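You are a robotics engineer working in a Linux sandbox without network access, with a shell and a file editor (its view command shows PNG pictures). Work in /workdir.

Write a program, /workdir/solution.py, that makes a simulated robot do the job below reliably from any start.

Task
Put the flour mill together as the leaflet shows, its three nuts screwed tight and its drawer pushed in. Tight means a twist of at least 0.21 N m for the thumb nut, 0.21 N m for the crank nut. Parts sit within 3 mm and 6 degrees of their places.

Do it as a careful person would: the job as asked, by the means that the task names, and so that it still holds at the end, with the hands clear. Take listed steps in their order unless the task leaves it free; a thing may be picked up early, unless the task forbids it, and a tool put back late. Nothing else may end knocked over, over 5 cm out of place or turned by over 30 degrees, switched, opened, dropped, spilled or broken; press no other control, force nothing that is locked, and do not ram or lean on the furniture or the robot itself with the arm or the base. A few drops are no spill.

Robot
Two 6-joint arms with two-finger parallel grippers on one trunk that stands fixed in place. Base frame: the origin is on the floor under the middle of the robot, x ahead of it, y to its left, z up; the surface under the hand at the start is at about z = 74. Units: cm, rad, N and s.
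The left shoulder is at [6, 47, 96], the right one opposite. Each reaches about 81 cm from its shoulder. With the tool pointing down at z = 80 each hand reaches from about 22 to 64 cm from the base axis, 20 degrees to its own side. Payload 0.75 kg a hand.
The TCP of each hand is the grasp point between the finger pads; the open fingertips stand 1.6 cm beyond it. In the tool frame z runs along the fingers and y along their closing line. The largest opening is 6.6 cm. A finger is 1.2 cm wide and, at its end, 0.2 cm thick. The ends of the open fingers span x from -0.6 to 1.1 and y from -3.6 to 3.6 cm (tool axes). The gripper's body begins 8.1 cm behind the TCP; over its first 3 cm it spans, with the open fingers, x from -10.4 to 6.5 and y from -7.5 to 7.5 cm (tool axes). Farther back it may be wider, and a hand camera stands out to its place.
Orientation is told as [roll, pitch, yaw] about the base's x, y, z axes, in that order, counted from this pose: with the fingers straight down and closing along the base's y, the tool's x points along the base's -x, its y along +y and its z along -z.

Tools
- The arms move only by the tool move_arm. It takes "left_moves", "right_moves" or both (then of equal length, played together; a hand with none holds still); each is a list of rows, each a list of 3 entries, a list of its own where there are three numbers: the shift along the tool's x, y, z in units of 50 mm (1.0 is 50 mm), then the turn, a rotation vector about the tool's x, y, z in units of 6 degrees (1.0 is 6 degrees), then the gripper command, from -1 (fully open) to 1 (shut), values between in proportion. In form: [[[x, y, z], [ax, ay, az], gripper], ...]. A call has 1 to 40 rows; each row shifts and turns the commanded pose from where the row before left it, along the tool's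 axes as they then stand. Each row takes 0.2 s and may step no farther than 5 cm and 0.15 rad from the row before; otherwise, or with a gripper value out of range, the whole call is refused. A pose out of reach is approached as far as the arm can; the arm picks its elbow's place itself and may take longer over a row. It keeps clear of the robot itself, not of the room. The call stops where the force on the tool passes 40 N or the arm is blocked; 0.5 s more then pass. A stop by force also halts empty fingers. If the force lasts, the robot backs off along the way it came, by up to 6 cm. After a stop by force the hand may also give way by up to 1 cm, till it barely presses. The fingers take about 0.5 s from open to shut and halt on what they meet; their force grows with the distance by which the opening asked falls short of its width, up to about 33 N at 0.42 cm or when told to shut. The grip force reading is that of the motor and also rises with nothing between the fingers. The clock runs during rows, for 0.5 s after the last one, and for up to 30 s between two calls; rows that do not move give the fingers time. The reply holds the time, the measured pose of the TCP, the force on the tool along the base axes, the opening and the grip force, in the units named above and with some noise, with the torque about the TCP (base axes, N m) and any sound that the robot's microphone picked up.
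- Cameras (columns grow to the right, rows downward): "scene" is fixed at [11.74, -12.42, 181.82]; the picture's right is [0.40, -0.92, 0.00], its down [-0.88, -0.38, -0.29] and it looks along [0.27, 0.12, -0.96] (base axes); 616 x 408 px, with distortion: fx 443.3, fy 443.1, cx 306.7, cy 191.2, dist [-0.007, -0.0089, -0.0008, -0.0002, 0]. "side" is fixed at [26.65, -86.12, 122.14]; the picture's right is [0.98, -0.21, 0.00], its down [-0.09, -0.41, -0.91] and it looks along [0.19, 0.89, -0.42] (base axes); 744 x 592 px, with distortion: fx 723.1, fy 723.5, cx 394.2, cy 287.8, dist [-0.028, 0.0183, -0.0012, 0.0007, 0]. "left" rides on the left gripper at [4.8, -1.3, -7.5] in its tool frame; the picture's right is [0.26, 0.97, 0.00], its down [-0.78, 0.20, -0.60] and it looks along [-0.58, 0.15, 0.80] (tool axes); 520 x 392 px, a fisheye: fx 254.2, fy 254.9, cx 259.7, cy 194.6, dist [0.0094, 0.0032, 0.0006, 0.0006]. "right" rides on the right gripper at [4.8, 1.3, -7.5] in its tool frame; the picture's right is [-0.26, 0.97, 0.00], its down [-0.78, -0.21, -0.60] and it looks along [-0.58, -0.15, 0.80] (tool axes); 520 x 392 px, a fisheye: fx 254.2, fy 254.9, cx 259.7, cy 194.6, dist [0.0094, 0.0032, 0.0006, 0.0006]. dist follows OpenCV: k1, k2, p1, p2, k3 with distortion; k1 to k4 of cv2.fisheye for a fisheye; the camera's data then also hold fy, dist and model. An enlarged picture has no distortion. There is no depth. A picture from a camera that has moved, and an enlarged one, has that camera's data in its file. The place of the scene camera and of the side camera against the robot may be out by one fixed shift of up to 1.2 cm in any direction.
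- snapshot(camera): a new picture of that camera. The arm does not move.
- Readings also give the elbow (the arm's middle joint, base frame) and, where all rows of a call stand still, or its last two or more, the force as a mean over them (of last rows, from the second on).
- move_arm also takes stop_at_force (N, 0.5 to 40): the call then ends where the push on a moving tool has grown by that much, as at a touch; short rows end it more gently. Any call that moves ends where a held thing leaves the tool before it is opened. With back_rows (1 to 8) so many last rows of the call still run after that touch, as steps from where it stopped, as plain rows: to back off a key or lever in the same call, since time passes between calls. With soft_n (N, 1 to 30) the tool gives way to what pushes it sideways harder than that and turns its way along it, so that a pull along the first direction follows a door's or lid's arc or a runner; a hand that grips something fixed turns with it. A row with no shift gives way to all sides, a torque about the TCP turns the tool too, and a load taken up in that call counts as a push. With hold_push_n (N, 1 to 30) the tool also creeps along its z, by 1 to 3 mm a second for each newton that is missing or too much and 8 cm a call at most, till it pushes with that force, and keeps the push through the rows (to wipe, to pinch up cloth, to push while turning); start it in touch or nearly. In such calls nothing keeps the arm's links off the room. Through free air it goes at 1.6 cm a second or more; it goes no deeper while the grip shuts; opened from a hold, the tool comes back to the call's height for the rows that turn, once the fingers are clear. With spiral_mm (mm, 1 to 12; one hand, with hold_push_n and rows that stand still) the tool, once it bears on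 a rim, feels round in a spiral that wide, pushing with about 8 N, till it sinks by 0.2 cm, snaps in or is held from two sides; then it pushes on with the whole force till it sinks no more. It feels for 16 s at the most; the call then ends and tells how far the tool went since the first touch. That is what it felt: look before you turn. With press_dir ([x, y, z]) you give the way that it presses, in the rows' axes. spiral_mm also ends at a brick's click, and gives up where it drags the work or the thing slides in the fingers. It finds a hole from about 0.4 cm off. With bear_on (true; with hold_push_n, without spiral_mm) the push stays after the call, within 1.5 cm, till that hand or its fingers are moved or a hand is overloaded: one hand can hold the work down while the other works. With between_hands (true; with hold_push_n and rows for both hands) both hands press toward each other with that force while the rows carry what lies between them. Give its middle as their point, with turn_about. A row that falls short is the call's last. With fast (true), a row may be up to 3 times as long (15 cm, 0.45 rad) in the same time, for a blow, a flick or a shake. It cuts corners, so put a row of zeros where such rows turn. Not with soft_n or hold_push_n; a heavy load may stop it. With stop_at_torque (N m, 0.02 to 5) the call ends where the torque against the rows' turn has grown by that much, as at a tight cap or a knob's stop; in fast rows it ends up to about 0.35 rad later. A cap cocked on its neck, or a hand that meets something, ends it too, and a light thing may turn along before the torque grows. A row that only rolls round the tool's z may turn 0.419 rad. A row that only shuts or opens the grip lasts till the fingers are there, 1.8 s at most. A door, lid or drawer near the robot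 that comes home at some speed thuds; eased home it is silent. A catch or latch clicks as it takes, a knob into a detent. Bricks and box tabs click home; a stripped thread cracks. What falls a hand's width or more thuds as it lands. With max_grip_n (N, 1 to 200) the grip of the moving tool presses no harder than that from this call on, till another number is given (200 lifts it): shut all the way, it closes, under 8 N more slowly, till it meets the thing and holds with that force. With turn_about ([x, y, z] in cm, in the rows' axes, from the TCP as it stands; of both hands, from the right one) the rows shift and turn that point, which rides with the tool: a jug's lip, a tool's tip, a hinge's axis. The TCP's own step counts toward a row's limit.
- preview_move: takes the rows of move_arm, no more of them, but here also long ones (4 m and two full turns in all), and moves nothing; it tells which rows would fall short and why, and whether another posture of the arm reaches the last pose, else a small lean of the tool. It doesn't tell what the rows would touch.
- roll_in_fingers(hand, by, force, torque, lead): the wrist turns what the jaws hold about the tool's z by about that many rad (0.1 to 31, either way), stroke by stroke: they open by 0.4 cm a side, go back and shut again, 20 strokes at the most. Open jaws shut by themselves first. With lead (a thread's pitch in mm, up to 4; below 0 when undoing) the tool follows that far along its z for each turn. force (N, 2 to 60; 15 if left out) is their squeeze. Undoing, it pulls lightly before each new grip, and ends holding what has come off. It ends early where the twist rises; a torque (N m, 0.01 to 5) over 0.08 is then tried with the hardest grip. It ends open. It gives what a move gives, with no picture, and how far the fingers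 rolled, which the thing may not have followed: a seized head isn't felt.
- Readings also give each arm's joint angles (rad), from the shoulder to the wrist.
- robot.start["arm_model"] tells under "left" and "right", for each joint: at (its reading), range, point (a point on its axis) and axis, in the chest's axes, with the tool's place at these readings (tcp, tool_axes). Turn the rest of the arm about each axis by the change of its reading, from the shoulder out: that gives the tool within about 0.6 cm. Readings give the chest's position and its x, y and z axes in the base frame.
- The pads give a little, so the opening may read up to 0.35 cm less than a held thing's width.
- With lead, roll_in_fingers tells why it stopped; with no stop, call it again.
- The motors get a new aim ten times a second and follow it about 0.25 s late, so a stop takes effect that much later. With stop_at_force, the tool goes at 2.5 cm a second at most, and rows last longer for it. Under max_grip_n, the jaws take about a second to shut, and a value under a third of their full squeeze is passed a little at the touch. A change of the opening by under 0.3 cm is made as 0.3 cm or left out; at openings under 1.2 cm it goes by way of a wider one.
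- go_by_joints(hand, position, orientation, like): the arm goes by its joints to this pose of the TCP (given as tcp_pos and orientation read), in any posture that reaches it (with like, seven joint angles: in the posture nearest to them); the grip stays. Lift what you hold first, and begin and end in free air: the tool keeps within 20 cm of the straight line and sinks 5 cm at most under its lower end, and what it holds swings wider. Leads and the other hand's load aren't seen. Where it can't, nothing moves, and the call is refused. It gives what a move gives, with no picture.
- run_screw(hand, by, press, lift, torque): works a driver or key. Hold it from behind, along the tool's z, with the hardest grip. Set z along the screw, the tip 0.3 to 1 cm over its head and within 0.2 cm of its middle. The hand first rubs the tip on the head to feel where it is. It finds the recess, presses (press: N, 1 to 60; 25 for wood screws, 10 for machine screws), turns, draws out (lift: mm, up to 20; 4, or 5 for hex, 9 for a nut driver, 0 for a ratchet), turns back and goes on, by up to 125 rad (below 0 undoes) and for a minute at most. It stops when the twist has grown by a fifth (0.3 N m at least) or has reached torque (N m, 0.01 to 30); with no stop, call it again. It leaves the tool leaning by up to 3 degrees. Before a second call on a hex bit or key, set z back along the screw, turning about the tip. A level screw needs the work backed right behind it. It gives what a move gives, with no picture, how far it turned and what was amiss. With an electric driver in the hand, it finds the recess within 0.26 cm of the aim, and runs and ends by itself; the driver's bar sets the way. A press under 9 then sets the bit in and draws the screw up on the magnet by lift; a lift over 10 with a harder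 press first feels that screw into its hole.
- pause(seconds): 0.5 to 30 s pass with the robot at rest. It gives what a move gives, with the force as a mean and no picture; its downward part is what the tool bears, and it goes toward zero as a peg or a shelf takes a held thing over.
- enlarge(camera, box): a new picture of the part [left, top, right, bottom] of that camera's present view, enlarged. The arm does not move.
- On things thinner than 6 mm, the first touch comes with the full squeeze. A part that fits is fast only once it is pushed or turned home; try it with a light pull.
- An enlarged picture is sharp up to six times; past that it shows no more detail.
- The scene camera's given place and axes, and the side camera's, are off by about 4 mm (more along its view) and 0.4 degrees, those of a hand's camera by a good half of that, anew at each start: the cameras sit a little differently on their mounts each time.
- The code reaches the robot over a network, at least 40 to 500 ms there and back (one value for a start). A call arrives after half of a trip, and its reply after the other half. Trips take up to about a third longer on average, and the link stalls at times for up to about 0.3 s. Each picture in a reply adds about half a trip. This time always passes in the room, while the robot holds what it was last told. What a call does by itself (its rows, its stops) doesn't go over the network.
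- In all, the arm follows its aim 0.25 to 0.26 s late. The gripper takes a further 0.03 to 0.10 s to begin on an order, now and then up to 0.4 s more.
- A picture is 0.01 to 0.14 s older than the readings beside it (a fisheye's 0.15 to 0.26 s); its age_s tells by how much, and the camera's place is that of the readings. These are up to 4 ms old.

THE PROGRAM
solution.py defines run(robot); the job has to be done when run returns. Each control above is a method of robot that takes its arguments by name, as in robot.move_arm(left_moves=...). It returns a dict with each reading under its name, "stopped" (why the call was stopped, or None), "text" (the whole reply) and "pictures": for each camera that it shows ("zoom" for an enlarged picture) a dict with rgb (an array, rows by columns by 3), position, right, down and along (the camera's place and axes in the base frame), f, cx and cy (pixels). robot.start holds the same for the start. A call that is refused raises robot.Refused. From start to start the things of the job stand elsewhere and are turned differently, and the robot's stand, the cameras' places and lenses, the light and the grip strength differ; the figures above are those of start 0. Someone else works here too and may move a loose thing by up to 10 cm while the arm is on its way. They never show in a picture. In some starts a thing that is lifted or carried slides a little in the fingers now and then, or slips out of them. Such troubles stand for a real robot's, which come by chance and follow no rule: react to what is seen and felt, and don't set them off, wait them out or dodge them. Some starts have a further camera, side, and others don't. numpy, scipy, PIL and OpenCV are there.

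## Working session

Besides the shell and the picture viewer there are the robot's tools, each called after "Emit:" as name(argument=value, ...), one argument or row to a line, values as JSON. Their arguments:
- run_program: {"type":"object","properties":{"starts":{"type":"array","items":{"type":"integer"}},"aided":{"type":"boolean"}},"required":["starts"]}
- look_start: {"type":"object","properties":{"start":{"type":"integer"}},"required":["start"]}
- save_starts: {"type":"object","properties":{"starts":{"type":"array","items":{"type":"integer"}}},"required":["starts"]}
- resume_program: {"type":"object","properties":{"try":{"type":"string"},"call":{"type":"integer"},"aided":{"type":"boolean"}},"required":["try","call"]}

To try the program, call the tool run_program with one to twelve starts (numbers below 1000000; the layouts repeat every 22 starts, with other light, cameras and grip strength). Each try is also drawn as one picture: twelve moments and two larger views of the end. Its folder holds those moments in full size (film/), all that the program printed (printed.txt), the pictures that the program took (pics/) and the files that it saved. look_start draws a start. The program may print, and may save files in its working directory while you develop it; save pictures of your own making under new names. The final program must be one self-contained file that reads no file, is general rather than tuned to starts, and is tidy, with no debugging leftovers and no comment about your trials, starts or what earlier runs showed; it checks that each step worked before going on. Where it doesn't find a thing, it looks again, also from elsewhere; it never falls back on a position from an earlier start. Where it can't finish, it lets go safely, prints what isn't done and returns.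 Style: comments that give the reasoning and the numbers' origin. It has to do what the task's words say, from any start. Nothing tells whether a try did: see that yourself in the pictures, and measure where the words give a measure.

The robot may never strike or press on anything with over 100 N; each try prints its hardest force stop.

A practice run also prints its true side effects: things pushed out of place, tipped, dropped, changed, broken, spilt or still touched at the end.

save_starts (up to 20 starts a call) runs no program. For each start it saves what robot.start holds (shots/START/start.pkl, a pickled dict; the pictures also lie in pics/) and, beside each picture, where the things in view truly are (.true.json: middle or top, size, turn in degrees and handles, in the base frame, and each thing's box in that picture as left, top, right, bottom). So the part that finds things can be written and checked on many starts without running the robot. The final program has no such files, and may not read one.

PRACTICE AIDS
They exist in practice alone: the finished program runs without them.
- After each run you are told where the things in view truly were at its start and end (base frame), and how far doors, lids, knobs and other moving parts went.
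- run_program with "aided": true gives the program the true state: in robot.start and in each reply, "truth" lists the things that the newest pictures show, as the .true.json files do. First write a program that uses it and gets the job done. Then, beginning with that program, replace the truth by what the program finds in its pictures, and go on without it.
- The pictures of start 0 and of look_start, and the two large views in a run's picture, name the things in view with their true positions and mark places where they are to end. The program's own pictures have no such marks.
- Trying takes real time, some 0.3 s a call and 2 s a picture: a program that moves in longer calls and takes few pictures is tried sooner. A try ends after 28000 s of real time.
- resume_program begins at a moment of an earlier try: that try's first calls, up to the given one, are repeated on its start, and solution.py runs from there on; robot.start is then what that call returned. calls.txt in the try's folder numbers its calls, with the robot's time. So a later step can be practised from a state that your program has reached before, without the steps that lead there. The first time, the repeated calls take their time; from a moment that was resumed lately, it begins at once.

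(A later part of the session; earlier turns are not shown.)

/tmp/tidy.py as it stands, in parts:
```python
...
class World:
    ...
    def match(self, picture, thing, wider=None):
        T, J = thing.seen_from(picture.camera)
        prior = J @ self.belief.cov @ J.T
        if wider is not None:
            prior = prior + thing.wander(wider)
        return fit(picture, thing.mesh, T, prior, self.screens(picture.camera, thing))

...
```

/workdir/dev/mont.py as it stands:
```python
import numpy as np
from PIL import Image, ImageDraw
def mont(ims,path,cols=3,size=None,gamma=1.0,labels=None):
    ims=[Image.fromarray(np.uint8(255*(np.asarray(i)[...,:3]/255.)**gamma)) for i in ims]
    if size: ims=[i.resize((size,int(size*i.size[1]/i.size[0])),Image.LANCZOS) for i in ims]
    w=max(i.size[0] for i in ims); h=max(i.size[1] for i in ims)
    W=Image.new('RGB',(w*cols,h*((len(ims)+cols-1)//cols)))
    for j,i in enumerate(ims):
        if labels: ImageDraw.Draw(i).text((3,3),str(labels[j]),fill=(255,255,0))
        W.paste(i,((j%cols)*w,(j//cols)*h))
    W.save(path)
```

```bash
cd /workdir; awk '/##### first spacer/,/##### hopper/' runs/050_start70/log.txt | cut -c1-170 | grep -v 'sink\|over ' | head -150
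```

```text
##### first spacer clock 459.7 cpu 106
== saved 344 first_spacer clock 459.7
  take spacer left (0, 42) -0.84 180 75
   fit 348 board     le f 254 sup 0.66 odd 4.4 n  201 d [ 3.4  0.7  1.8  0.3 -0.5 -0.4] 0.04s
   fit 348 board     le f 254 sup 0.70 odd 2.9 n  204 d [ 5.6  1.2  1.4  0.4 -0.2 -1. ] 0.03s
   fit 348 bridge    le f 254 sup 0.63 odd 1.6 n  254 d [-0.9  0.7 -0.5  0.1 -0.  -0.1] 0.02s
   fit 348 spacer    le f 254 sup 0.36 odd 1.1 n  162 d [ 0.1  0.4  0.  -0.  -0.   0. ] 0.02s
   fit 348 spacer    le f 254 sup 0.53 odd 2.9 n   87 d [-0.8 -1.2 -0.5 -0.  -0.1 -1.6] 0.01s
   fit 348 bushing   le f 254 sup 0.64 odd 0.7 n  130 d [-0.1 -0.1  0.   0.   0.  -0.6] 0.01s
   fit 349 spacer    le f 598 sup 0.54 odd 3.1 n  217 d [ 0.8  0.2  0.   0.  -0.1  0.1] 0.02s
   fit 352 spacer    le f 515 sup 0.57 odd 2.5 n  217 d [ 1.1  0.4 -0.4  0.  -0.   0. ] 0.06s
   fit 361 spacer    le f 455 sup 0.48 odd 0.6 n  217 d [-0.4  0.3  0.3  0.  -0.8  0.1] 0.04s
   fit 364 mill      le f 254 sup 0.60 odd 1.1 n   39 d [-0.5 -1.1 -0.  -0.1  0.   0. ] 0.04s
   fit 365 spacer    le f 462 sup 0.28 odd 3.8 n  209 d [ 0.2  0.6 -0.2  0.6  0.5 -0. ] 0.05s
   fit 365 spacer    le f 462 sup 0.41 odd 3.7 n  197 d [ 1.2  0.9 -4.1  0.7  1.9  0.1] 0.03s
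  gate 11.44
   fit 369 spacer    le f 477 sup 0.41 odd 2.9 n  203 d [-0.1 -0.   0.5  0.1  0.6  0.2] 0.05s
   fit 369 mill      le f 477 sup 0.49 odd 0.4 n   25 d [-0.2  0.2  0.   0.   0.   0. ] 0.01s
      wiggle [0.22 1.46 4.23] [0.04 0.86 1.97]
   seat [1.16 2.75 0.28] [-1.14  0.37  4.23]
   fit 397 mill      le f 576 sup 0.29 odd 4.0 n  524 d [-2.1  0.5 -1.2  0.   0.   0.2] 0.09s
   fit 397 mill      le f 576 sup 0.39 odd 2.4 n  561 d [ 3.4 -4.9  0.9  0.  -0.   3. ] 0.08s
   fit 397 spacer    le f 576 sup 0.18 odd 3.5 n  189 d [-0.3 -3.8  0.6 -3.8  1.   0.8] 0.04s
   fit 397 spacer    le f 576 sup 0.25 odd 3.3 n  183 d [-1.5 -4.1 -1.7 -3.9 -4.3 -0.6] 0.03s
!! the spacer is not seen in its place call 397 clock 536.4
      truth: flour mill base [47.3, 6.2, 83.5] yaw -91.0 tilt 0
      truth: bushing [47.3, 6.2, 80.8] yaw -1.0 tilt 5
      truth: spindle [47.3, 7.2, 87.7] yaw -133.0 tilt 8
      truth: cone burr [47.3, 6.6, 83.9] yaw 138.0 tilt 8
      truth: burr housing [47.3, 6.2, 83.1] yaw -91.0 tilt 0
      truth: spacer [57.6, -1.2, 74.8] yaw 152.0 tilt 90
first spacer: the spacer is not seen in its place; trying again
   fit 400 spacer    le f 787 sup 0.26 odd 8.1 n  197 d [ 0.9 10.1  0.5 -1.1 -2.2  0.1] 0.05s
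   fit 402 spacer    si f4854 sup 0.29 odd 1.8 n  155 d [-0.3  5.6 16.1 -1.   0.7 -1.1] 0.03s
   fit 403 spacer    si f4803 sup 0.12 odd 3.0 n   51 d [-29.1 -21.5  -6.1  -0.5   1.4  -1. ] 0.05s
   fit 404 spacer    sc f2391 sup 0.26 odd 3.1 n  115 d [0.5 4.1 0.3 0.4 0.3 0. ] 0.04s
   fit 405 spacer    sc f2394 sup 0.21 odd 2.2 n  115 d [ 1.1  0.2 -0.1  1.4  3.9  0.3] 0.04s
   fit 408 mill      sc f1914 sup 0.65 odd 2.5 n  749 d [-0.1 -1.8  0.  -0.   0.   0.2] 0.10s
   fit 409 board     sc f1438 sup 0.62 odd 4.1 n  522 d [ 0.9 -0.8  0.1  0.1  0.1  1.3] 0.04s
   fit 409 board     sc f1438 sup 0.68 odd 2.2 n  525 d [-6.  -0.9  0.2 -0.  -0.1  1.4] 0.05s
   fit 410 leaflet   sc f 781 sup 0.78 odd 1.5 n  660 d [ 0.   0.1  0.1 -0.  -0.  -0. ] 0.04s
   fit 411 drawer    sc f2385 sup 0.68 odd 0.8 n 1094 d [ 0.   0.  -0.1  0.  -0.  -0. ] 0.04s
   fit 412 crank     sc f2375 sup 0.65 odd 0.3 n  452 d [ 0.  -0.  -0.1  0.  -0.   0. ] 0.03s
   fit 413 hopper    sc f2391 sup 0.83 odd 4.1 n  705 d [-2.   1.2  0.3  0.  -0.   0.1] 0.06s
   fit 414 bridge    sc f2391 sup 0.75 odd 1.6 n  540 d [ 0.5  0.3  0.2  0.  -0.   0.2] 0.03s
   fit 415 crank nut sc f2391 sup 0.74 odd 0.1 n  108 d [-0.  0. -0.  0.  0. -0.] 0.02s
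   fit 416 spacer    sc f2385 sup 0.38 odd 3.7 n  159 d [-0.2 -0.8 -0.2 -0.   0.   0.1] 0.02s
   fit 416 spacer    sc f2385 sup 0.66 odd 1.7 n  160 d [ 4.9 -0.9 -0.   0.  -0.   0.8] 0.04s
   fit 417 bushing   sc f2391 sup 0.68 odd 0.2 n  267 d [ 0.1  0.   0.   0.  -0.   0.3] 0.02s
   fit 418 thumb nut sc f2391 sup 0.65 odd 0.3 n  256 d [ 0.   0.  -0.   0.  -0.   0.3] 0.02s
   fit 419 thumb nut sc f2394 sup 0.65 odd 2.3 n  257 d [-0.8 -0.5  0.1  0.   0.   1.2] 0.02s
   fit 421 spacer    sc f2388 sup 0.24 odd 5.1 n  175 d [ 0.9 24.3  0.5 -0.7 -0.   2. ] 0.03s
    guess spacer [54.87 41.96 76.02] -88 score 0.044 merit 0.20 colour 0.50 n 175
   fit 422 spacer    sc f2388 sup 0.23 odd 2.4 n   84 d [ 6.3 -6.9  1.9  0.6 -0.5  0.3] 0.02s
    guess spacer [ 53.6  -16.61  74.  ] 0 score 0.183 merit 0.23 colour 0.86 n 84
   fit 423 spacer    sc f2394 sup 0.34 odd 0.8 n  154 d [ 2.9 -1.9 -1.   0.1 -0.1 -0.4] 0.03s
    guess spacer [21.62  1.6  74.  ] 0 score 0.147 merit 0.34 colour 0.79 n 154
   fit 424 spacer    sc f2391 sup 0.19 odd 3.3 n  115 d [ 10.3 -11.8  -1.8   0.1   0.5   0.3] 0.03s
    guess spacer [60.6   4.46 74.  ] 0 score 0.140 merit 0.19 colour 0.81 n 115
   fit 425 spacer    sc f2394 sup 0.12 odd 0.9 n  151 d [2.7 0.2 0.  0.1 0.4 0.1] 0.02s
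    guess spacer [59.13 29.16 74.  ] 0 score 0.133 merit 0.12 colour 0.76 n 151
   fit 426 spacer    sc f2391 sup 0.11 odd 1.9 n  173 d [ 7.2 -2.1 -1.3 -0.  -0.5 -0.1] 0.02s
    guess spacer [58.74 38.33 74.  ] 0 score 0.133 merit 0.11 colour 0.84 n 173
  take spacer right (0, 42) -0.79 165 105
   fit 430 spacer    ri f 254 sup 0.24 odd 3.3 n  167 d [ 1.9  7.   0.3  0.8 -0.2  0.4] 0.03s
   fit 431 spacer    ri f 599 sup 0.18 odd 4.0 n  218 d [ 2.2  6.6 -0.3  0.3 -0.1  0.3] 0.03s
   fit 431 spacer    ri f 599 sup 0.22 odd 2.6 n  221 d [-3.3 -9.3 -0.  -0.8  0.2  0.3] 0.02s
   fit 431 spacer    ri f 599 sup 0.31 odd 3.6 n  204 d [-40.6  -5.7  -2.6  -0.8   0.5  -4.9] 0.03s
!! the spacer is not where it was call 431 clock 560.2
      truth: bushing [47.3, 6.2, 80.7] yaw -1.0 tilt 0
      truth: spindle [47.3, 6.3, 87.6] yaw -133.0 tilt 0
      truth: cone burr [47.3, 6.2, 83.8] yaw 137.0 tilt 0
first spacer: the spacer is not where it was; trying again
   fit 432 spacer    si f4854 sup 0.47 odd 2.1 n  120 d [ 8.4 -2.6 23.2 -0.2  1.   0.1] 0.04s
   check first spacer 0.0 0.01 0.02 1.6 75
##### second spacer clock 560.2 cpu 113
== saved 432 second_spacer clock 560.2
  take spacer left (0, 42) -0.86 195 90
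   fit 438 board     le f 254 sup 0.70 odd 2.4 n  115 d [ 1.5  0.3  1.3  0.  -0.2  0.1] 0.04s
   fit 438 bridge    le f 254 sup 0.64 odd 1.2 n  220 d [-0.7 -0.1 -0.8  0.1  0.  -0.1] 0.01s
   fit 438 spacer    le f 254 sup 0.58 odd 1.7 n  154 d [-0.1 -0.4  0.2  0.1  0.   0.5] 0.01s
   fit 438 bushing   le f 254 sup 0.61 odd 1.4 n  162 d [-0.3 -0.2  0.   0.  -0.1 -0. ] 0.01s
   fit 439 spacer    le f 590 sup 0.63 odd 3.3 n  199 d [-0.2  0.4  0.3  0.1  0.  -1.3] 0.02s
   fit 442 spacer    le f 519 sup 0.60 odd 1.3 n  199 d [ 0.3  0.3 -0.5  0.1 -0.   1.1] 0.05s
   fit 451 spacer    le f 455 sup 0.58 odd 0.7 n  215 d [ 0.5  0.2  0.2  0.  -0.9 -0.3] 0.04s
   fit 455 spacer    le f 463 sup 0.61 odd 1.4 n  213 d [ 0.4  0.1  0.   0.1 -0.1 -0. ] 0.05s
  gate 11.44
   fit 459 spacer    le f 460 sup 0.59 odd 0.5 n  213 d [ 0.1  0.1 -0.   0.   0.  -0.5] 0.05s
   fit 459 mill      le f 460 sup 0.78 odd 0.5 n   25 d [ 0.   0.5  0.   0.   0.  -0. ] 0.01s
   fit 459 spindle   le f 460 sup 0.66 odd 1.1 n   78 d [-0.  -0.   0.5  0.   0.  -0.5] 0.01s
   seat [-0.05 -0.11 -0.01] [-0.23  0.13 -0.01]
   fit 475 mill      le f 550 sup 0.52 odd 3.5 n  434 d [ 1.5  0.7 -1.1  0.2 -0.3  0.1] 0.10s
   fit 475 spacer    le f 550 sup 0.64 odd 1.1 n  205 d [ 0.9  0.8  0.   0.7 -0.6 -0.4] 0.03s
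   check second spacer -0.04 0.01 0.1 0.8 90
      truth: spacer [47.3, 11.7, 86.0] yaw 165.0 tilt 0
##### hopper clock 613.3 cpu 115
```

```bash
cd /workdir; awk '/##### first spacer/,/##### hopper/' runs/050_start77/log.txt | cut -c1-170 | grep -v 'sink\|over ' | head -150
```

```text
##### first spacer clock 589.2 cpu 97
== saved 346 first_spacer clock 589.2
  aside spacer [40. -6.] 0
  take spacer left (0, 42) -0.51 135 345
   fit 352 board     le f 254 sup 0.67 odd 1.8 n  158 d [-0.7 -1.6  0.4 -0.2  0.1 -0. ] 0.04s
   fit 352 bridge    le f 254 sup 0.61 odd 4.3 n  115 d [ 2.2 -1.8  1.2  0.1 -0.1  0.4] 0.01s
   fit 352 spacer    le f 254 sup 0.44 odd 2.1 n   87 d [ 0.8  0.5  0.  -0.1  0.  -0.4] 0.01s
   fit 352 spacer    le f 254 sup 0.48 odd 0.6 n   87 d [-0.8  1.7 -0.   0.  -0.   0.1] 0.01s
   fit 352 spacer    le f 254 sup 0.55 odd 2.5 n  154 d [ 0.3  0.5 -0.6  0.  -0.1 -0.3] 0.02s
   fit 352 bushing   le f 254 sup 0.74 odd 4.1 n  182 d [-0.9  0.6  0.1 -0.1 -0.1  0. ] 0.01s
   fit 353 spacer    le f 578 sup 0.69 odd 2.4 n  199 d [ 0.2  0.2 -0.  -0.  -0.   0.7] 0.03s
   fit 356 spacer    le f 531 sup 0.63 odd 1.6 n  202 d [ 0.1 -0.1 -0.6 -0.  -0.   0.3] 0.05s
   fit 364 spacer    le f 457 sup 0.64 odd 1.3 n  212 d [ 1.5 -0.2  0.3 -0.3 -1.   0.2] 0.04s
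   fit 367 board     le f 254 sup 0.55 odd 0.4 n  132 d [-0.  0.  0. -0.  0.  0.] 0.05s
   fit 367 mill      le f 254 sup 0.66 odd 2.9 n  343 d [-1.7  1.1 -0.8  0.2  0.  -0.1] 0.06s
   fit 367 crank     le f 254 sup 0.66 odd 1.7 n  146 d [ 0.1  0.5  0.6  0.1 -0.  -0. ] 0.01s
   fit 367 hopper    le f 254 sup 0.56 odd 1.0 n  284 d [-0.2 -0.3 -0.3  0.   0.  -0.2] 0.02s
   fit 367 crank nut le f 254 sup 0.74 odd 1.1 n   41 d [-0.1 -0.1  0.2 -0.   0.   0. ] 0.01s
   fit 367 thumb nut le f 254 sup 0.68 odd 1.6 n  175 d [ 0.   0.2  0.1 -0.   0.  -0. ] 0.02s
   fit 368 spacer    le f 462 sup 0.70 odd 0.5 n  213 d [ 0.  -0.   0.1  0.  -0.2  0. ] 0.03s
   fit 376 spacer    le f 575 sup 0.75 odd 0.7 n  220 d [ 0.3 -0.1  0.1 -0.  -1.2 -0.3] 0.05s
   fit 377 spacer    le f 573 sup 0.71 odd 0.9 n  221 d [-0.5 -0.1 -0.2 -0.  -0.1 -0.3] 0.04s
  take spacer right (0, 42) -0.85 345 90
   fit 383 board     ri f 254 sup 0.74 odd 4.0 n   69 d [ 3.9  1.3  1.3 -0.  -0.3  0.3] 0.05s
   fit 383 mill      ri f 254 sup 0.43 odd 4.7 n  560 d [ 1.6 -2.1  0.3 -0.   0.2  0. ] 0.07s
   fit 383 mill      ri f 254 sup 0.62 odd 2.1 n  559 d [ 3.9  0.8 -0.7  0.1 -0.  -0.5] 0.08s
   fit 383 crank     ri f 254 sup 0.52 odd 5.1 n  223 d [-0.3  1.5  2.   0.3 -0.   0.2] 0.02s
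   fit 383 crank     ri f 254 sup 0.62 odd 1.9 n  221 d [-4.   4.2 -0.1 -0.  -0.  -0.1] 0.02s
   fit 383 spacer    ri f 254 sup 0.51 odd 4.7 n  170 d [-0.6 -2.7  0.9  0.   0.2  0.5] 0.02s
   fit 383 thumb nut ri f 254 sup 0.46 odd 2.2 n  121 d [ 0.6  0.1  0.3 -0.  -0.1  0.2] 0.02s
   fit 383 thumb nut ri f 254 sup 0.59 odd 0.9 n  120 d [ 2.6  0.  -0.1  0.   0.  -0.1] 0.02s
   fit 383 thumb nut ri f 254 sup 0.57 odd 4.4 n  169 d [ 1.1 -1.5  0.  -0.  -0.   0.2] 0.01s
   fit 383 thumb nut ri f 254 sup 0.63 odd 1.0 n  168 d [ 1.4 -2.1 -0.1  0.  -0.  -0. ] 0.02s
   fit 384 spacer    ri f 591 sup 0.51 odd 2.8 n  219 d [ 0.6 -0.2  0.1 -0.2  0.  -0.4] 0.03s
   fit 384 spacer    ri f 591 sup 0.57 odd 1.8 n  216 d [ 2.1 -0.4 -0.1 -0.1 -0.1  1. ] 0.03s
   fit 387 spacer    ri f 532 sup 0.59 odd 2.4 n  219 d [-0.1  0.4 -0.6 -0.1 -0.1  0.4] 0.06s
   fit 393 spacer    ri f 456 sup 0.58 odd 1.5 n  214 d [ 1.4 -0.6  0.7 -0.  -0.9  0.1] 0.04s
   fit 397 spacer    ri f 457 sup 0.64 odd 0.3 n  215 d [ 0.   0.   0.1 -0.  -0.  -0.1] 0.05s
   fit 397 mill      ri f 457 sup 0.85 odd 2.9 n   31 d [-2.9  0.9  0.5  0.   0.1  0.1] 0.02s
   fit 397 spindle   ri f 457 sup 0.23 odd 3.0 n   56 d [-1.  -0.5  1.9 -0.  -0.  -0.3] 0.01s
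  gate 11.44
   fit 401 spacer    ri f 453 sup 0.60 odd 0.1 n  214 d [-0. -0. -0.  0.  0.  0.] 0.06s
   fit 401 mill      ri f 453 sup 0.74 odd 2.2 n   47 d [-0.2 -1.6 -0.  -0.3  0.1  0.3] 0.02s
   fit 401 spindle   ri f 453 sup 0.26 odd 1.9 n  127 d [-0.6 -0.5  0.7  0.  -0.1  0.4] 0.01s
   seat [-0.02  0.12  0.15] [ 0.07 -0.12  0.52]
   fit 416 mill      ri f 597 sup 0.58 odd 3.4 n  404 d [-1.2 -0.3 -0.2  0.4 -0.   0.2] 0.09s
   fit 416 spacer    ri f 597 sup 0.72 odd 0.7 n  207 d [ 0.3 -0.6 -0.1 -0.6 -0.9 -0.1] 0.03s
   check first spacer 0.02 0.08 0.17 0.9 90
      truth: spacer [50.8, -11.7, 86.0] yaw -123.0 tilt 0
      truth: flour mill leaflet [69.9, -32.0, 87.3] yaw -90.0 tilt 0
##### second spacer clock 707.3 cpu 103
== saved 416 second_spacer clock 707.3
  take spacer left (0, 42) -1.15 150 60
   fit 422 board     le f 254 sup 0.76 odd 1.6 n  159 d [ 0.4 -1.4 -0.3 -0.2 -0.  -0.1] 0.04s
   fit 422 bridge    le f 254 sup 0.71 odd 4.1 n   93 d [ 1.3 -1.2  0.9  0.1 -0.1  0.2] 0.01s
   fit 422 spacer    le f 254 sup 0.58 odd 3.2 n  152 d [-0.  -0.5 -0.9  0.2 -0.1 -0.4] 0.01s
   fit 423 spacer    le f 586 sup 0.67 odd 0.8 n  201 d [-0.  -0.1  0.1 -0.1 -0.   0.4] 0.02s
   fit 426 spacer    le f 528 sup 0.69 odd 1.2 n  200 d [ 0.4 -0.3 -0.4 -0.   0.  -0.2] 0.05s
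   fit 432 spacer    le f 459 sup 0.67 odd 0.9 n  214 d [ 0.9 -0.1  0.1 -0.2 -1.2  0.4] 0.04s
   fit 435 mill      le f 254 sup 0.51 odd 2.4 n   93 d [-2.7 -0.4 -1.3 -0.   0.2  0. ] 0.05s
   fit 436 spacer    le f 457 sup 0.30 odd 2.0 n  206 d [ 0.  -0.4 -0.   0.1 -0.1 -0.3] 0.05s
   fit 436 spacer    le f 457 sup 0.36 odd 2.7 n  204 d [ 0.1 -1.3 -3.  -0.4 -0.  -1.1] 0.04s
   fit 436 spacer    le f 457 sup 0.44 odd 4.0 n  216 d [-4.9 -4.2  2.7 -3.9  6.4  0.3] 0.04s
   fit 436 mill      le f 457 sup 0.70 odd 3.0 n  135 d [-0.9 -0.7  0.8 -0.1 -0.1  0.1] 0.03s
   fit 436 spindle   le f 457 sup 0.70 odd 1.9 n  150 d [-0.1 -0.  -0.1 -0.1 -0.   0.5] 0.01s
  gate 11.44
   fit 439 spacer    le f 455 sup 0.40 odd 1.0 n  168 d [ 0.1  0.   0.  -0.3  0.1 -0.9] 0.06s
   fit 439 spacer    le f 455 sup 0.48 odd 3.1 n  202 d [ 14.9   3.4  -1.8   3.3 -14.2  -1.4] 0.04s
   fit 439 mill      le f 455 sup 0.79 odd 1.2 n   48 d [-0.7 -0.6 -0.1 -0.1  0.  -0.1] 0.02s
   fit 439 spindle   le f 455 sup 0.60 odd 1.2 n  160 d [-0.4 -0.2  0.4 -0.1  0.  -0.2] 0.01s
      wiggle [0.17 0.61 1.6 ] [-0.12  0.08  0.67]
   blocked at 1.5980085449701704
   fit 462 spacer    le f 471 sup 0.40 odd 2.0 n  147 d [-0.2 -0.2 -0.1  0.5  0.4 -0.2] 0.06s
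   fit 462 spacer    le f 471 sup 0.53 odd 2.8 n  106 d [-2.4 -0.7 -7.5 -4.1 18.4 -1.3] 0.06s
   fit 462 mill      le f 471 sup 0.56 odd 4.1 n  576 d [-2.7 -1.9 -0.8  0.   0.2  0.3] 0.08s
   fit 462 spindle   le f 471 sup 0.61 odd 6.4 n  104 d [ 0.4  0.7 -0.6 -0.1  0.1  0.2] 0.02s
!! the left arm was stopped: stopped in row 3 (left hand): the held thing left the tool; the commanded pose is now the measured one call 469 clock 799.9
      truth: bushing [50.8, -5.9, 80.7] yaw -165.0 tilt 0
      truth: burr housing [50.9, -5.8, 83.1] yaw 88.0 tilt 0
      truth: spacer [61.6, -2.1, 74.8] yaw -57.0 tilt 90
second spacer: the left arm was stopped: stopped in row 3 (left hand): the held thing left the tool; the commanded pose is now the measured one; trying again
   fit 473 spacer    le f 586 sup 0.37 odd 3.1 n  195 d [-1.5 -3.2 -0.4  0.9 -3.9  0.3] 0.05s
   fit 474 spacer    le f 683 sup 0.07 odd 2.3 n  163 d [-0.2 -1.8  2.1  0.6 -2.3 -0.1] 0.05s
   fit 475 spacer    si f4803 sup 0.46 odd 2.1 n  105 d [15.7  6.3 16.   0.5 -0.4 -0.5] 0.04s
   check second spacer 0.0 0.02 0.02 0.3 60
##### hopper clock 804.2 cpu 105
```

```bash
cd /workdir; cat dev/ovm.py; python3 dev/ovm.py 050_start70 361 364 365 369 397 432; cp pics/m.png pics/m1.png; python3 dev/ovm.py 050_start77 432 435 436 439 462 475
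```

```text
import sys,glob; sys.path.insert(0,'/workdir/dev')
from mont import *
run=sys.argv[1]; ids=sys.argv[2:]
fs=sorted(glob.glob(f'/workdir/runs/{run}/ov/*.jpg'))
num=lambda f:int(f[-8:-4])
if len(ids)==1 and '-' in ids[0]:
    a,b=map(int,ids[0].split('-')); fs=[f for f in fs if a<=num(f)<=b]
else: fs=[min(fs,key=lambda f:abs(num(f)-int(i))) for i in ids]
cols=2 if len(fs)<=4 else 3 if len(fs)<=9 else 4 if len(fs)<=16 else 5
def sq(f):
    im=Image.open(f); s=(1400//cols)/max(im.size); return im.resize((int(im.size[0]*s),int(im.size[1]*s)),Image.LANCZOS)
mont([sq(f) for f in fs[:25]],'/workdir/pics/m.png',cols)
```

View /workdir/pics/m1.png

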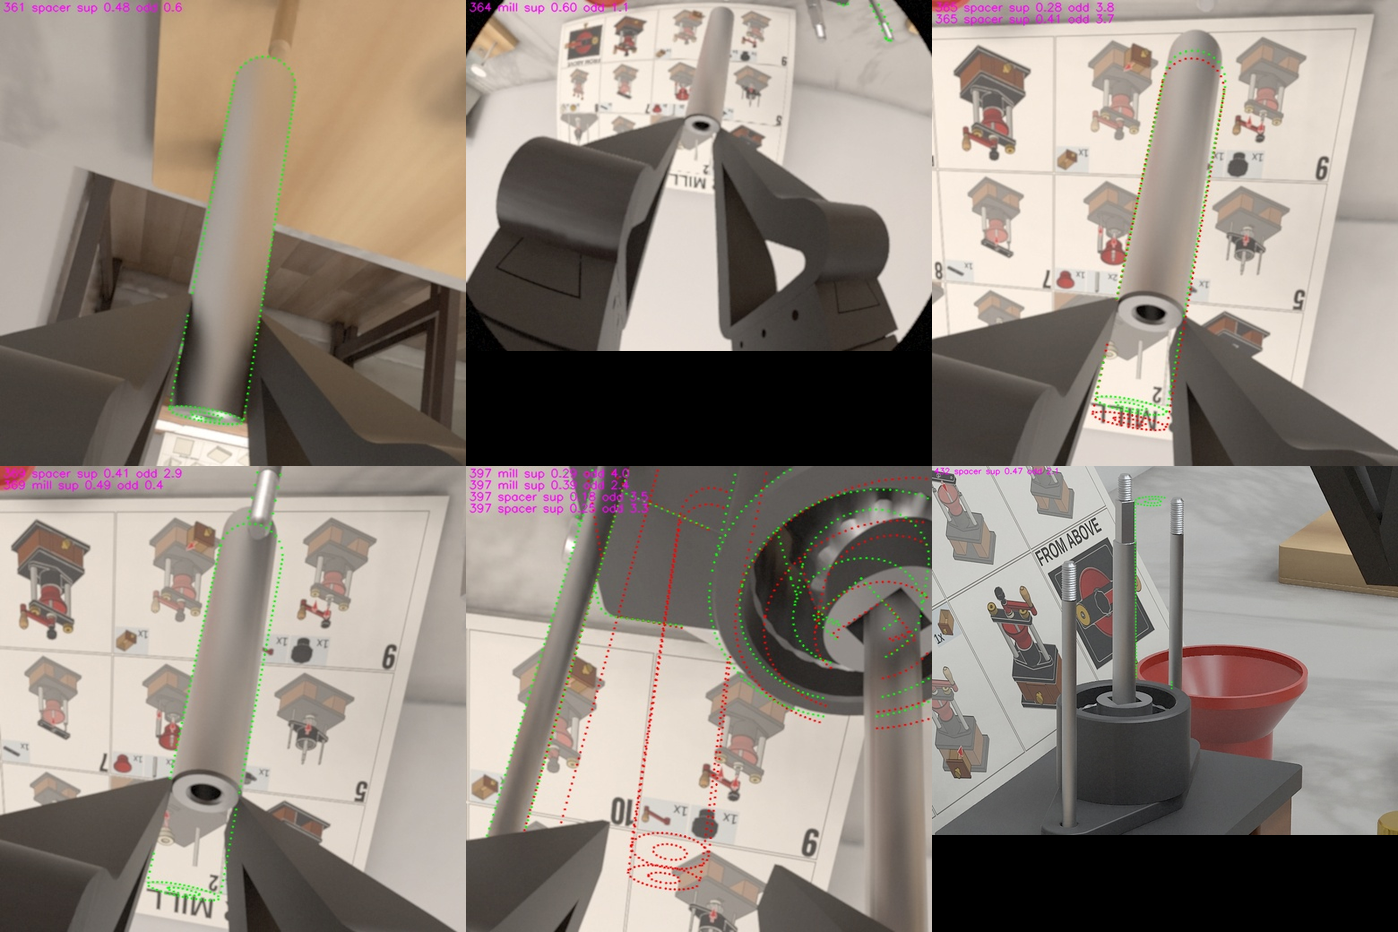

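View /workdir/pics/m.png

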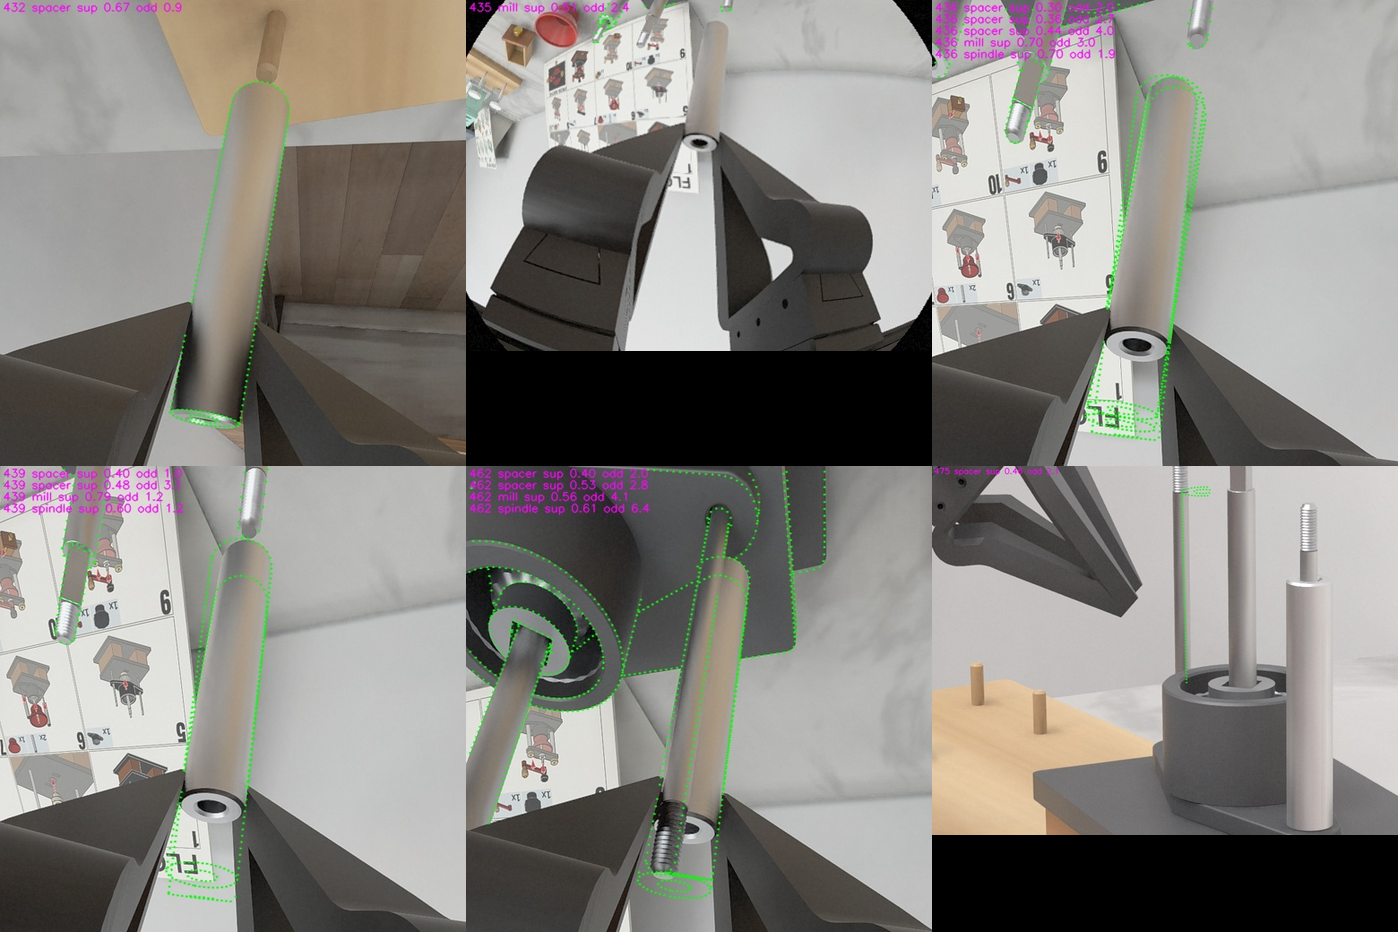

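```bash
cd /workdir; for f in runs/0{4[5-9],50}_*/log.txt; do grep -v '^   fit' $f | awk -v f=$f '/#####/{st=$0} /take /{tk=$0} /left the tool/ && /^!!/{print f, "|", substr(st,7,20), "|", tk, "|", substr($0,30,24), $(NF-2); n=3; next} n>0 && /truth:/{print "        ",$0; n--; next} {n=0}'; done | cut -c1-190
```

```text
runs/050_start68/log.txt | bridge clock 668.3 c |   take bridge left (0, 47) -2.62 0 0 | stopped in row 5 (left h 471
               truth: bridge bar [45.3, 24.4, 77.2] yaw -94.0 tilt 0
runs/050_start68/log.txt | bridge clock 668.3 c |   take bridge left (0, 47) -2.58 0 0 | stopped in row 6 (left h 500
runs/050_start77/log.txt | second spacer clock  |   take spacer left (0, 42) -1.15 150 60 | stopped in row 3 (left h 469
               truth: bushing [50.8, -5.9, 80.7] yaw -165.0 tilt 0
               truth: burr housing [50.9, -5.8, 83.1] yaw 88.0 tilt 0
               truth: spacer [61.6, -2.1, 74.8] yaw -57.0 tilt 90
runs/050_start80/log.txt | first thumb nut cloc |   take thumb nut left (0, 35) -0.36 225 60 | stopped in row 5 (left h 536
               truth: mill parts board [51.2, 27.2, 76.0] yaw -79.0 tilt 0
runs/050_start80/log.txt | second thumb nut clo |   take thumb nut right (0, 35) -0.44 315 165 |  stopped in row 5 (right 598
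               truth: thumb nut [33.6, -9.9, 74.7] yaw -112.0 tilt 0
runs/050_start82/log.txt | cone burr clock 420. |   take burr right (45, 35) -1.11 270 90 |  stopped in row 5 (right 318
               truth: cone burr [38.5, 2.1, 75.6] yaw 151.0 tilt 0
runs/050_start82/log.txt | burr housing clock 5 |   take housing right (270, 42) -1.97 180 180 |  stopped in row 22 (righ 419
               truth: burr housing [36.9, -20.2, 77.0] yaw -36.0 tilt 17
               truth: thumb nut [44.1, -29.1, 1.0] yaw 61.0 tilt 16
               truth: flour mill leaflet [69.0, -28.9, 87.3] yaw -90.0 tilt 0grep: runs/04[5-9]_*/log.txt: No such file or directory
```

```bash
cd /workdir; ls runs/0{4[3-9],50}_* -d | wc -l; python3 - <<'E'
import glob,re
for f in sorted(glob.glob('runs/04[3-9]_*/log.txt')+glob.glob('runs/050_*/log.txt')):
    held=None
    for l in open(f):
        if l.startswith('  take'): held=l[7:].split(' left')[0].split(' right')[0]; k=0
        if l.startswith('   seat') or l.startswith('#####'): held=None
        m=re.match(r'   fit (\d+) (.{9,}?) (le|ri) f\s*(\d+) sup (\S+) odd (\S+) n\s+(\d+) d \[(.*)\]',l)
        if m and held and m[2].strip()==held:
            d=[float(x) for x in m[8].split()]
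            if (max(map(abs,d[:3]))>4.5 or max(map(abs,d[3:5]))>5) and float(m[5])>0.4: print(f[5:17],l.strip()[:110])
E
```

```text
36
050_start68/ fit 54 bushing   le f 254 sup 0.62 odd 5.2 n  115 d [-14.6  -1.9  -0.9   0.   -0.   -0.2] 0.01s
050_start68/ fit 54 bushing   le f 254 sup 0.63 odd 5.4 n  187 d [-15.7  -2.7  -0.5   0.1  -0.1   0.2] 0.01s
050_start68/ fit 373 spacer    le f 254 sup 0.63 odd 1.7 n  154 d [ 0.9 -4.8 -0.3  0.  -0.   1.2] 0.01s
050_start68/ fit 490 bridge    le f 254 sup 0.77 odd 2.8 n  284 d [-6.9 -0.4 -1.1  0.1 -0.   0.2] 0.03s
050_start68/ fit 519 bridge    le f 254 sup 0.78 odd 2.7 n  283 d [-6.6 -0.5 -1.   0.1 -0.   0.2] 0.03s
050_start70/ fit 191 bushing   le f 254 sup 0.57 odd 5.1 n  132 d [-13.6  -3.1  -1.2  -0.1   0.   -0.3] 0.01s
050_start70/ fit 191 bushing   le f 254 sup 0.62 odd 4.1 n  188 d [-11.   -2.7  -1.2  -0.   -0.1   0.6] 0.01s
050_start70/ fit 685 thumb nut ri f 811 sup 0.74 odd 3.0 n  312 d [-0.  -0.1  0.  -0.8 -6.1 -0.4] 0.04s
050_start71/ fit 170 spindle   le f 254 sup 0.45 odd 2.8 n  395 d [  0.3   3.2 -12.6   5.2  -1.5  -8. ] 0.08s
050_start71/ fit 177 spindle   le f 254 sup 0.66 odd 1.8 n  378 d [-0.9 -5.  -1.8 -5.9  1.9  9.8] 0.08s
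050_start71/ fit 364 spacer    le f 555 sup 0.73 odd 5.6 n  212 d [ 0.  -0.2 -7.   0.7 -0.9  0.6] 0.04s
050_start76/ fit 209 bushing   le f 254 sup 0.62 odd 4.3 n  129 d [-12.3  -1.1  -0.6   0.   -0.   -0.4] 0.01s
050_start76/ fit 209 bushing   le f 254 sup 0.62 odd 4.1 n  192 d [-12.   -1.3  -0.5   0.   -0.   -0.8] 0.01s
050_start76/ fit 275 burr      le f 254 sup 0.70 odd 7.1 n  169 d [-1.2  9.1 -0.9 -0.  -0.  -0.4] 0.02s
050_start76/ fit 370 spacer    le f 254 sup 0.60 odd 2.4 n  163 d [-5.4 -3.5  0.   0.2 -0.1  0.4] 0.01s
050_start76/ fit 383 spacer    le f 458 sup 0.70 odd 2.6 n  194 d [ 6.7  0.9 -0.6  0.2  0.3  1. ] 0.04s
050_start76/ fit 407 spacer    le f 254 sup 0.67 odd 2.3 n  160 d [-5.8  1.8 -0.5 -0.1 -0.1  0.3] 0.01s
050_start77/ fit 436 spacer    le f 457 sup 0.44 odd 4.0 n  216 d [-4.9 -4.2  2.7 -3.9  6.4  0.3] 0.04s
050_start77/ fit 439 spacer    le f 455 sup 0.48 odd 3.1 n  202 d [ 14.9   3.4  -1.8   3.3 -14.2  -1.4] 0.04s
050_start77/ fit 462 spacer    le f 471 sup 0.53 odd 2.8 n  106 d [-2.4 -0.7 -7.5 -4.1 18.4 -1.3] 0.06s
050_start78/ fit 650 thumb nut ri f 699 sup 0.73 odd 3.9 n  261 d [ 1.3 -0.  -1.9 -0.6 -6.9  0.4] 0.04s
050_start80/ fit 54 bushing   le f 254 sup 0.60 odd 7.5 n  169 d [-11.2  -9.5  -4.5  -0.1  -0.5  -0.7] 0.01s
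050_start80/ fit 175 housing   ri f 254 sup 0.72 odd 2.4 n  367 d [-4.8 -0.2  0.   0.1  0.3 -0.7] 0.02s
050_start80/ fit 341 spacer    le f 254 sup 0.50 odd 7.4 n  147 d [ 4.6 -3.1  0.3  0.2 -0.  -3.6] 0.01s
050_start80/ fit 428 bridge    le f 254 sup 0.80 odd 3.0 n  266 d [-9.3  1.  -0.  -0.  -0.  -0.8] 0.03s
050_start81/ fit 118 burr      le f 833 sup 0.65 odd 4.7 n  135 d [66.5  5.9  0.4 -0.  -0.  -2.8] 0.02s
050_start81/ fit 149 burr      le f 773 sup 0.59 odd 3.7 n  314 d [ 2.5  1.2  0.6  2.6 -5.3  0.4] 0.03s
050_start81/ fit 161 housing   ri f 254 sup 0.73 odd 3.0 n  519 d [ 0.2  9.2 -0.4  0.1  0.  -1.5] 0.04s
050_start81/ fit 210 housing   ri f 315 sup 0.74 odd 3.6 n  623 d [ 0.5 -5.1 -4.4  0.   0.5  0.7] 0.05s
050_start87/ fit 317 spacer    ri f 470 sup 0.64 odd 4.2 n  205 d [ 4.8  0.3 -0.3  0.2 -3.7  0.1] 0.03s
```

```bash
cd /workdir; ls runs/049_start44 runs/048_start1; for f in runs/04[3-9]_*/printed.txt; do grep -v '^   fit' $f | awk -v f=$f '/#####/{st=$0} /take /{tk=$0} /left the tool/ && /^!!/{print f, "|", substr(st,7,20), "|", tk, "|", substr($0,30,24), $(NF-2); n=3; next} n>0 && /truth:/{print "        ",$0; n--; next} {n=0}'; done | cut -c1-190; python3 - <<'E'
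import glob,re
for f in sorted(glob.glob('runs/04[3-9]_*/printed.txt')):
    held=None
    for l in open(f):
        if l.startswith('  take'): held=l[7:].split(' left')[0].split(' right')[0]; k=0
        if l.startswith('   seat') or l.startswith('#####'): held=None
        m=re.match(r'   fit (\d+) (.{9,}?) (le|ri) f\s*(\d+) sup (\S+) odd (\S+) n\s+(\d+) d \[(.*)\]',l)
        if m and held and m[2].strip()==held and int(m[4])!=254:
            d=[float(x) for x in m[8].split()]
            if (max(map(abs,d[:3]))>4.5 or max(map(abs,d[3:5]))>5) and float(m[5])>0.4: print(f[5:17],l.strip()[:110])
E
```

```text
runs/048_start1:
calls.txt
data.pkl
film
film.png
pics
printed.txt
solution.py

runs/049_start44:
calls.txt
film
film.png
ov
pics
printed.txt
solution.py
state
runs/049_start50/printed.txt | burr housing clock 3 |   take housing right (90, 42) -1.92 180 0 |  stopped in row 5 (right 214
runs/049_start57/printed.txt | second thumb nut clo |   take thumb nut left (0, 42) -1.07 255 15 |  stopped in row 5 (right 747
               truth: flour mill base [47.0, -2.0, 83.5] yaw -87.0 tilt 0
               truth: bushing [47.0, -1.9, 91.3] yaw 103.0 tilt 0
               truth: bushing [47.0, -1.9, 80.7] yaw -152.0 tilt 0
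runs/049_start57/printed.txt | second thumb nut clo |   take thumb nut left (0, 42) -1.07 255 15 |  stopped in row 4 (right 773
               truth: flour mill base [47.1, -2.4, 83.5] yaw -91.0 tilt 0
               truth: bushing [47.1, -2.4, 91.3] yaw 100.0 tilt 0
               truth: bushing [47.1, -2.4, 80.7] yaw -155.0 tilt 0
runs/049_start57/printed.txt | second thumb nut clo |   take thumb nut left (0, 42) -1.07 255 15 |  stopped in row 5 (right 798
               truth: flour mill base [47.2, -2.8, 83.5] yaw -94.0 tilt 0
               truth: bushing [47.3, -2.8, 91.3] yaw 96.0 tilt 0
               truth: bushing [47.3, -2.8, 80.7] yaw -158.0 tilt 0
runs/049_start57/printed.txt | second thumb nut clo |   take thumb nut left (0, 42) -1.07 255 15 |  stopped in row 5 (right 823
               truth: flour mill base [47.4, -3.4, 83.5] yaw -97.0 tilt 0
               truth: bushing [47.5, -3.3, 91.3] yaw 93.0 tilt 0
               truth: bushing [47.5, -3.4, 80.7] yaw -162.0 tilt 0
runs/049_start57/printed.txt | second thumb nut clo |   take thumb nut left (0, 42) -1.07 255 15 |  stopped in row 5 (right 848
               truth: flour mill base [47.6, -3.9, 83.5] yaw -101.0 tilt 0
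               truth: bushing [47.7, -3.8, 91.3] yaw 92.0 tilt 0
               truth: bushing [47.7, -3.8, 80.7] yaw -165.0 tilt 0
runs/049_start57/printed.txt | second thumb nut clo |   take thumb nut left (0, 42) -1.07 255 15 |  stopped in row 5 (right 871
               truth: flour mill base [48.1, -4.8, 83.5] yaw -108.0 tilt 0
               truth: bushing [48.1, -4.8, 91.3] yaw 86.0 tilt 0
               truth: bushing [48.1, -4.8, 80.7] yaw -172.0 tilt 0
049_start47/ fit 184 housing   le f 540 sup 0.61 odd 5.0 n  507 d [ 0.1  0.8 -6.2  0.2 -0.1  0.6] 0.15s
049_start57/ fit 206 spacer    le f 512 sup 0.58 odd 4.3 n  138 d [ 57.6 -13.    0.6   0.   -0.   -1.1] 0.05s
```

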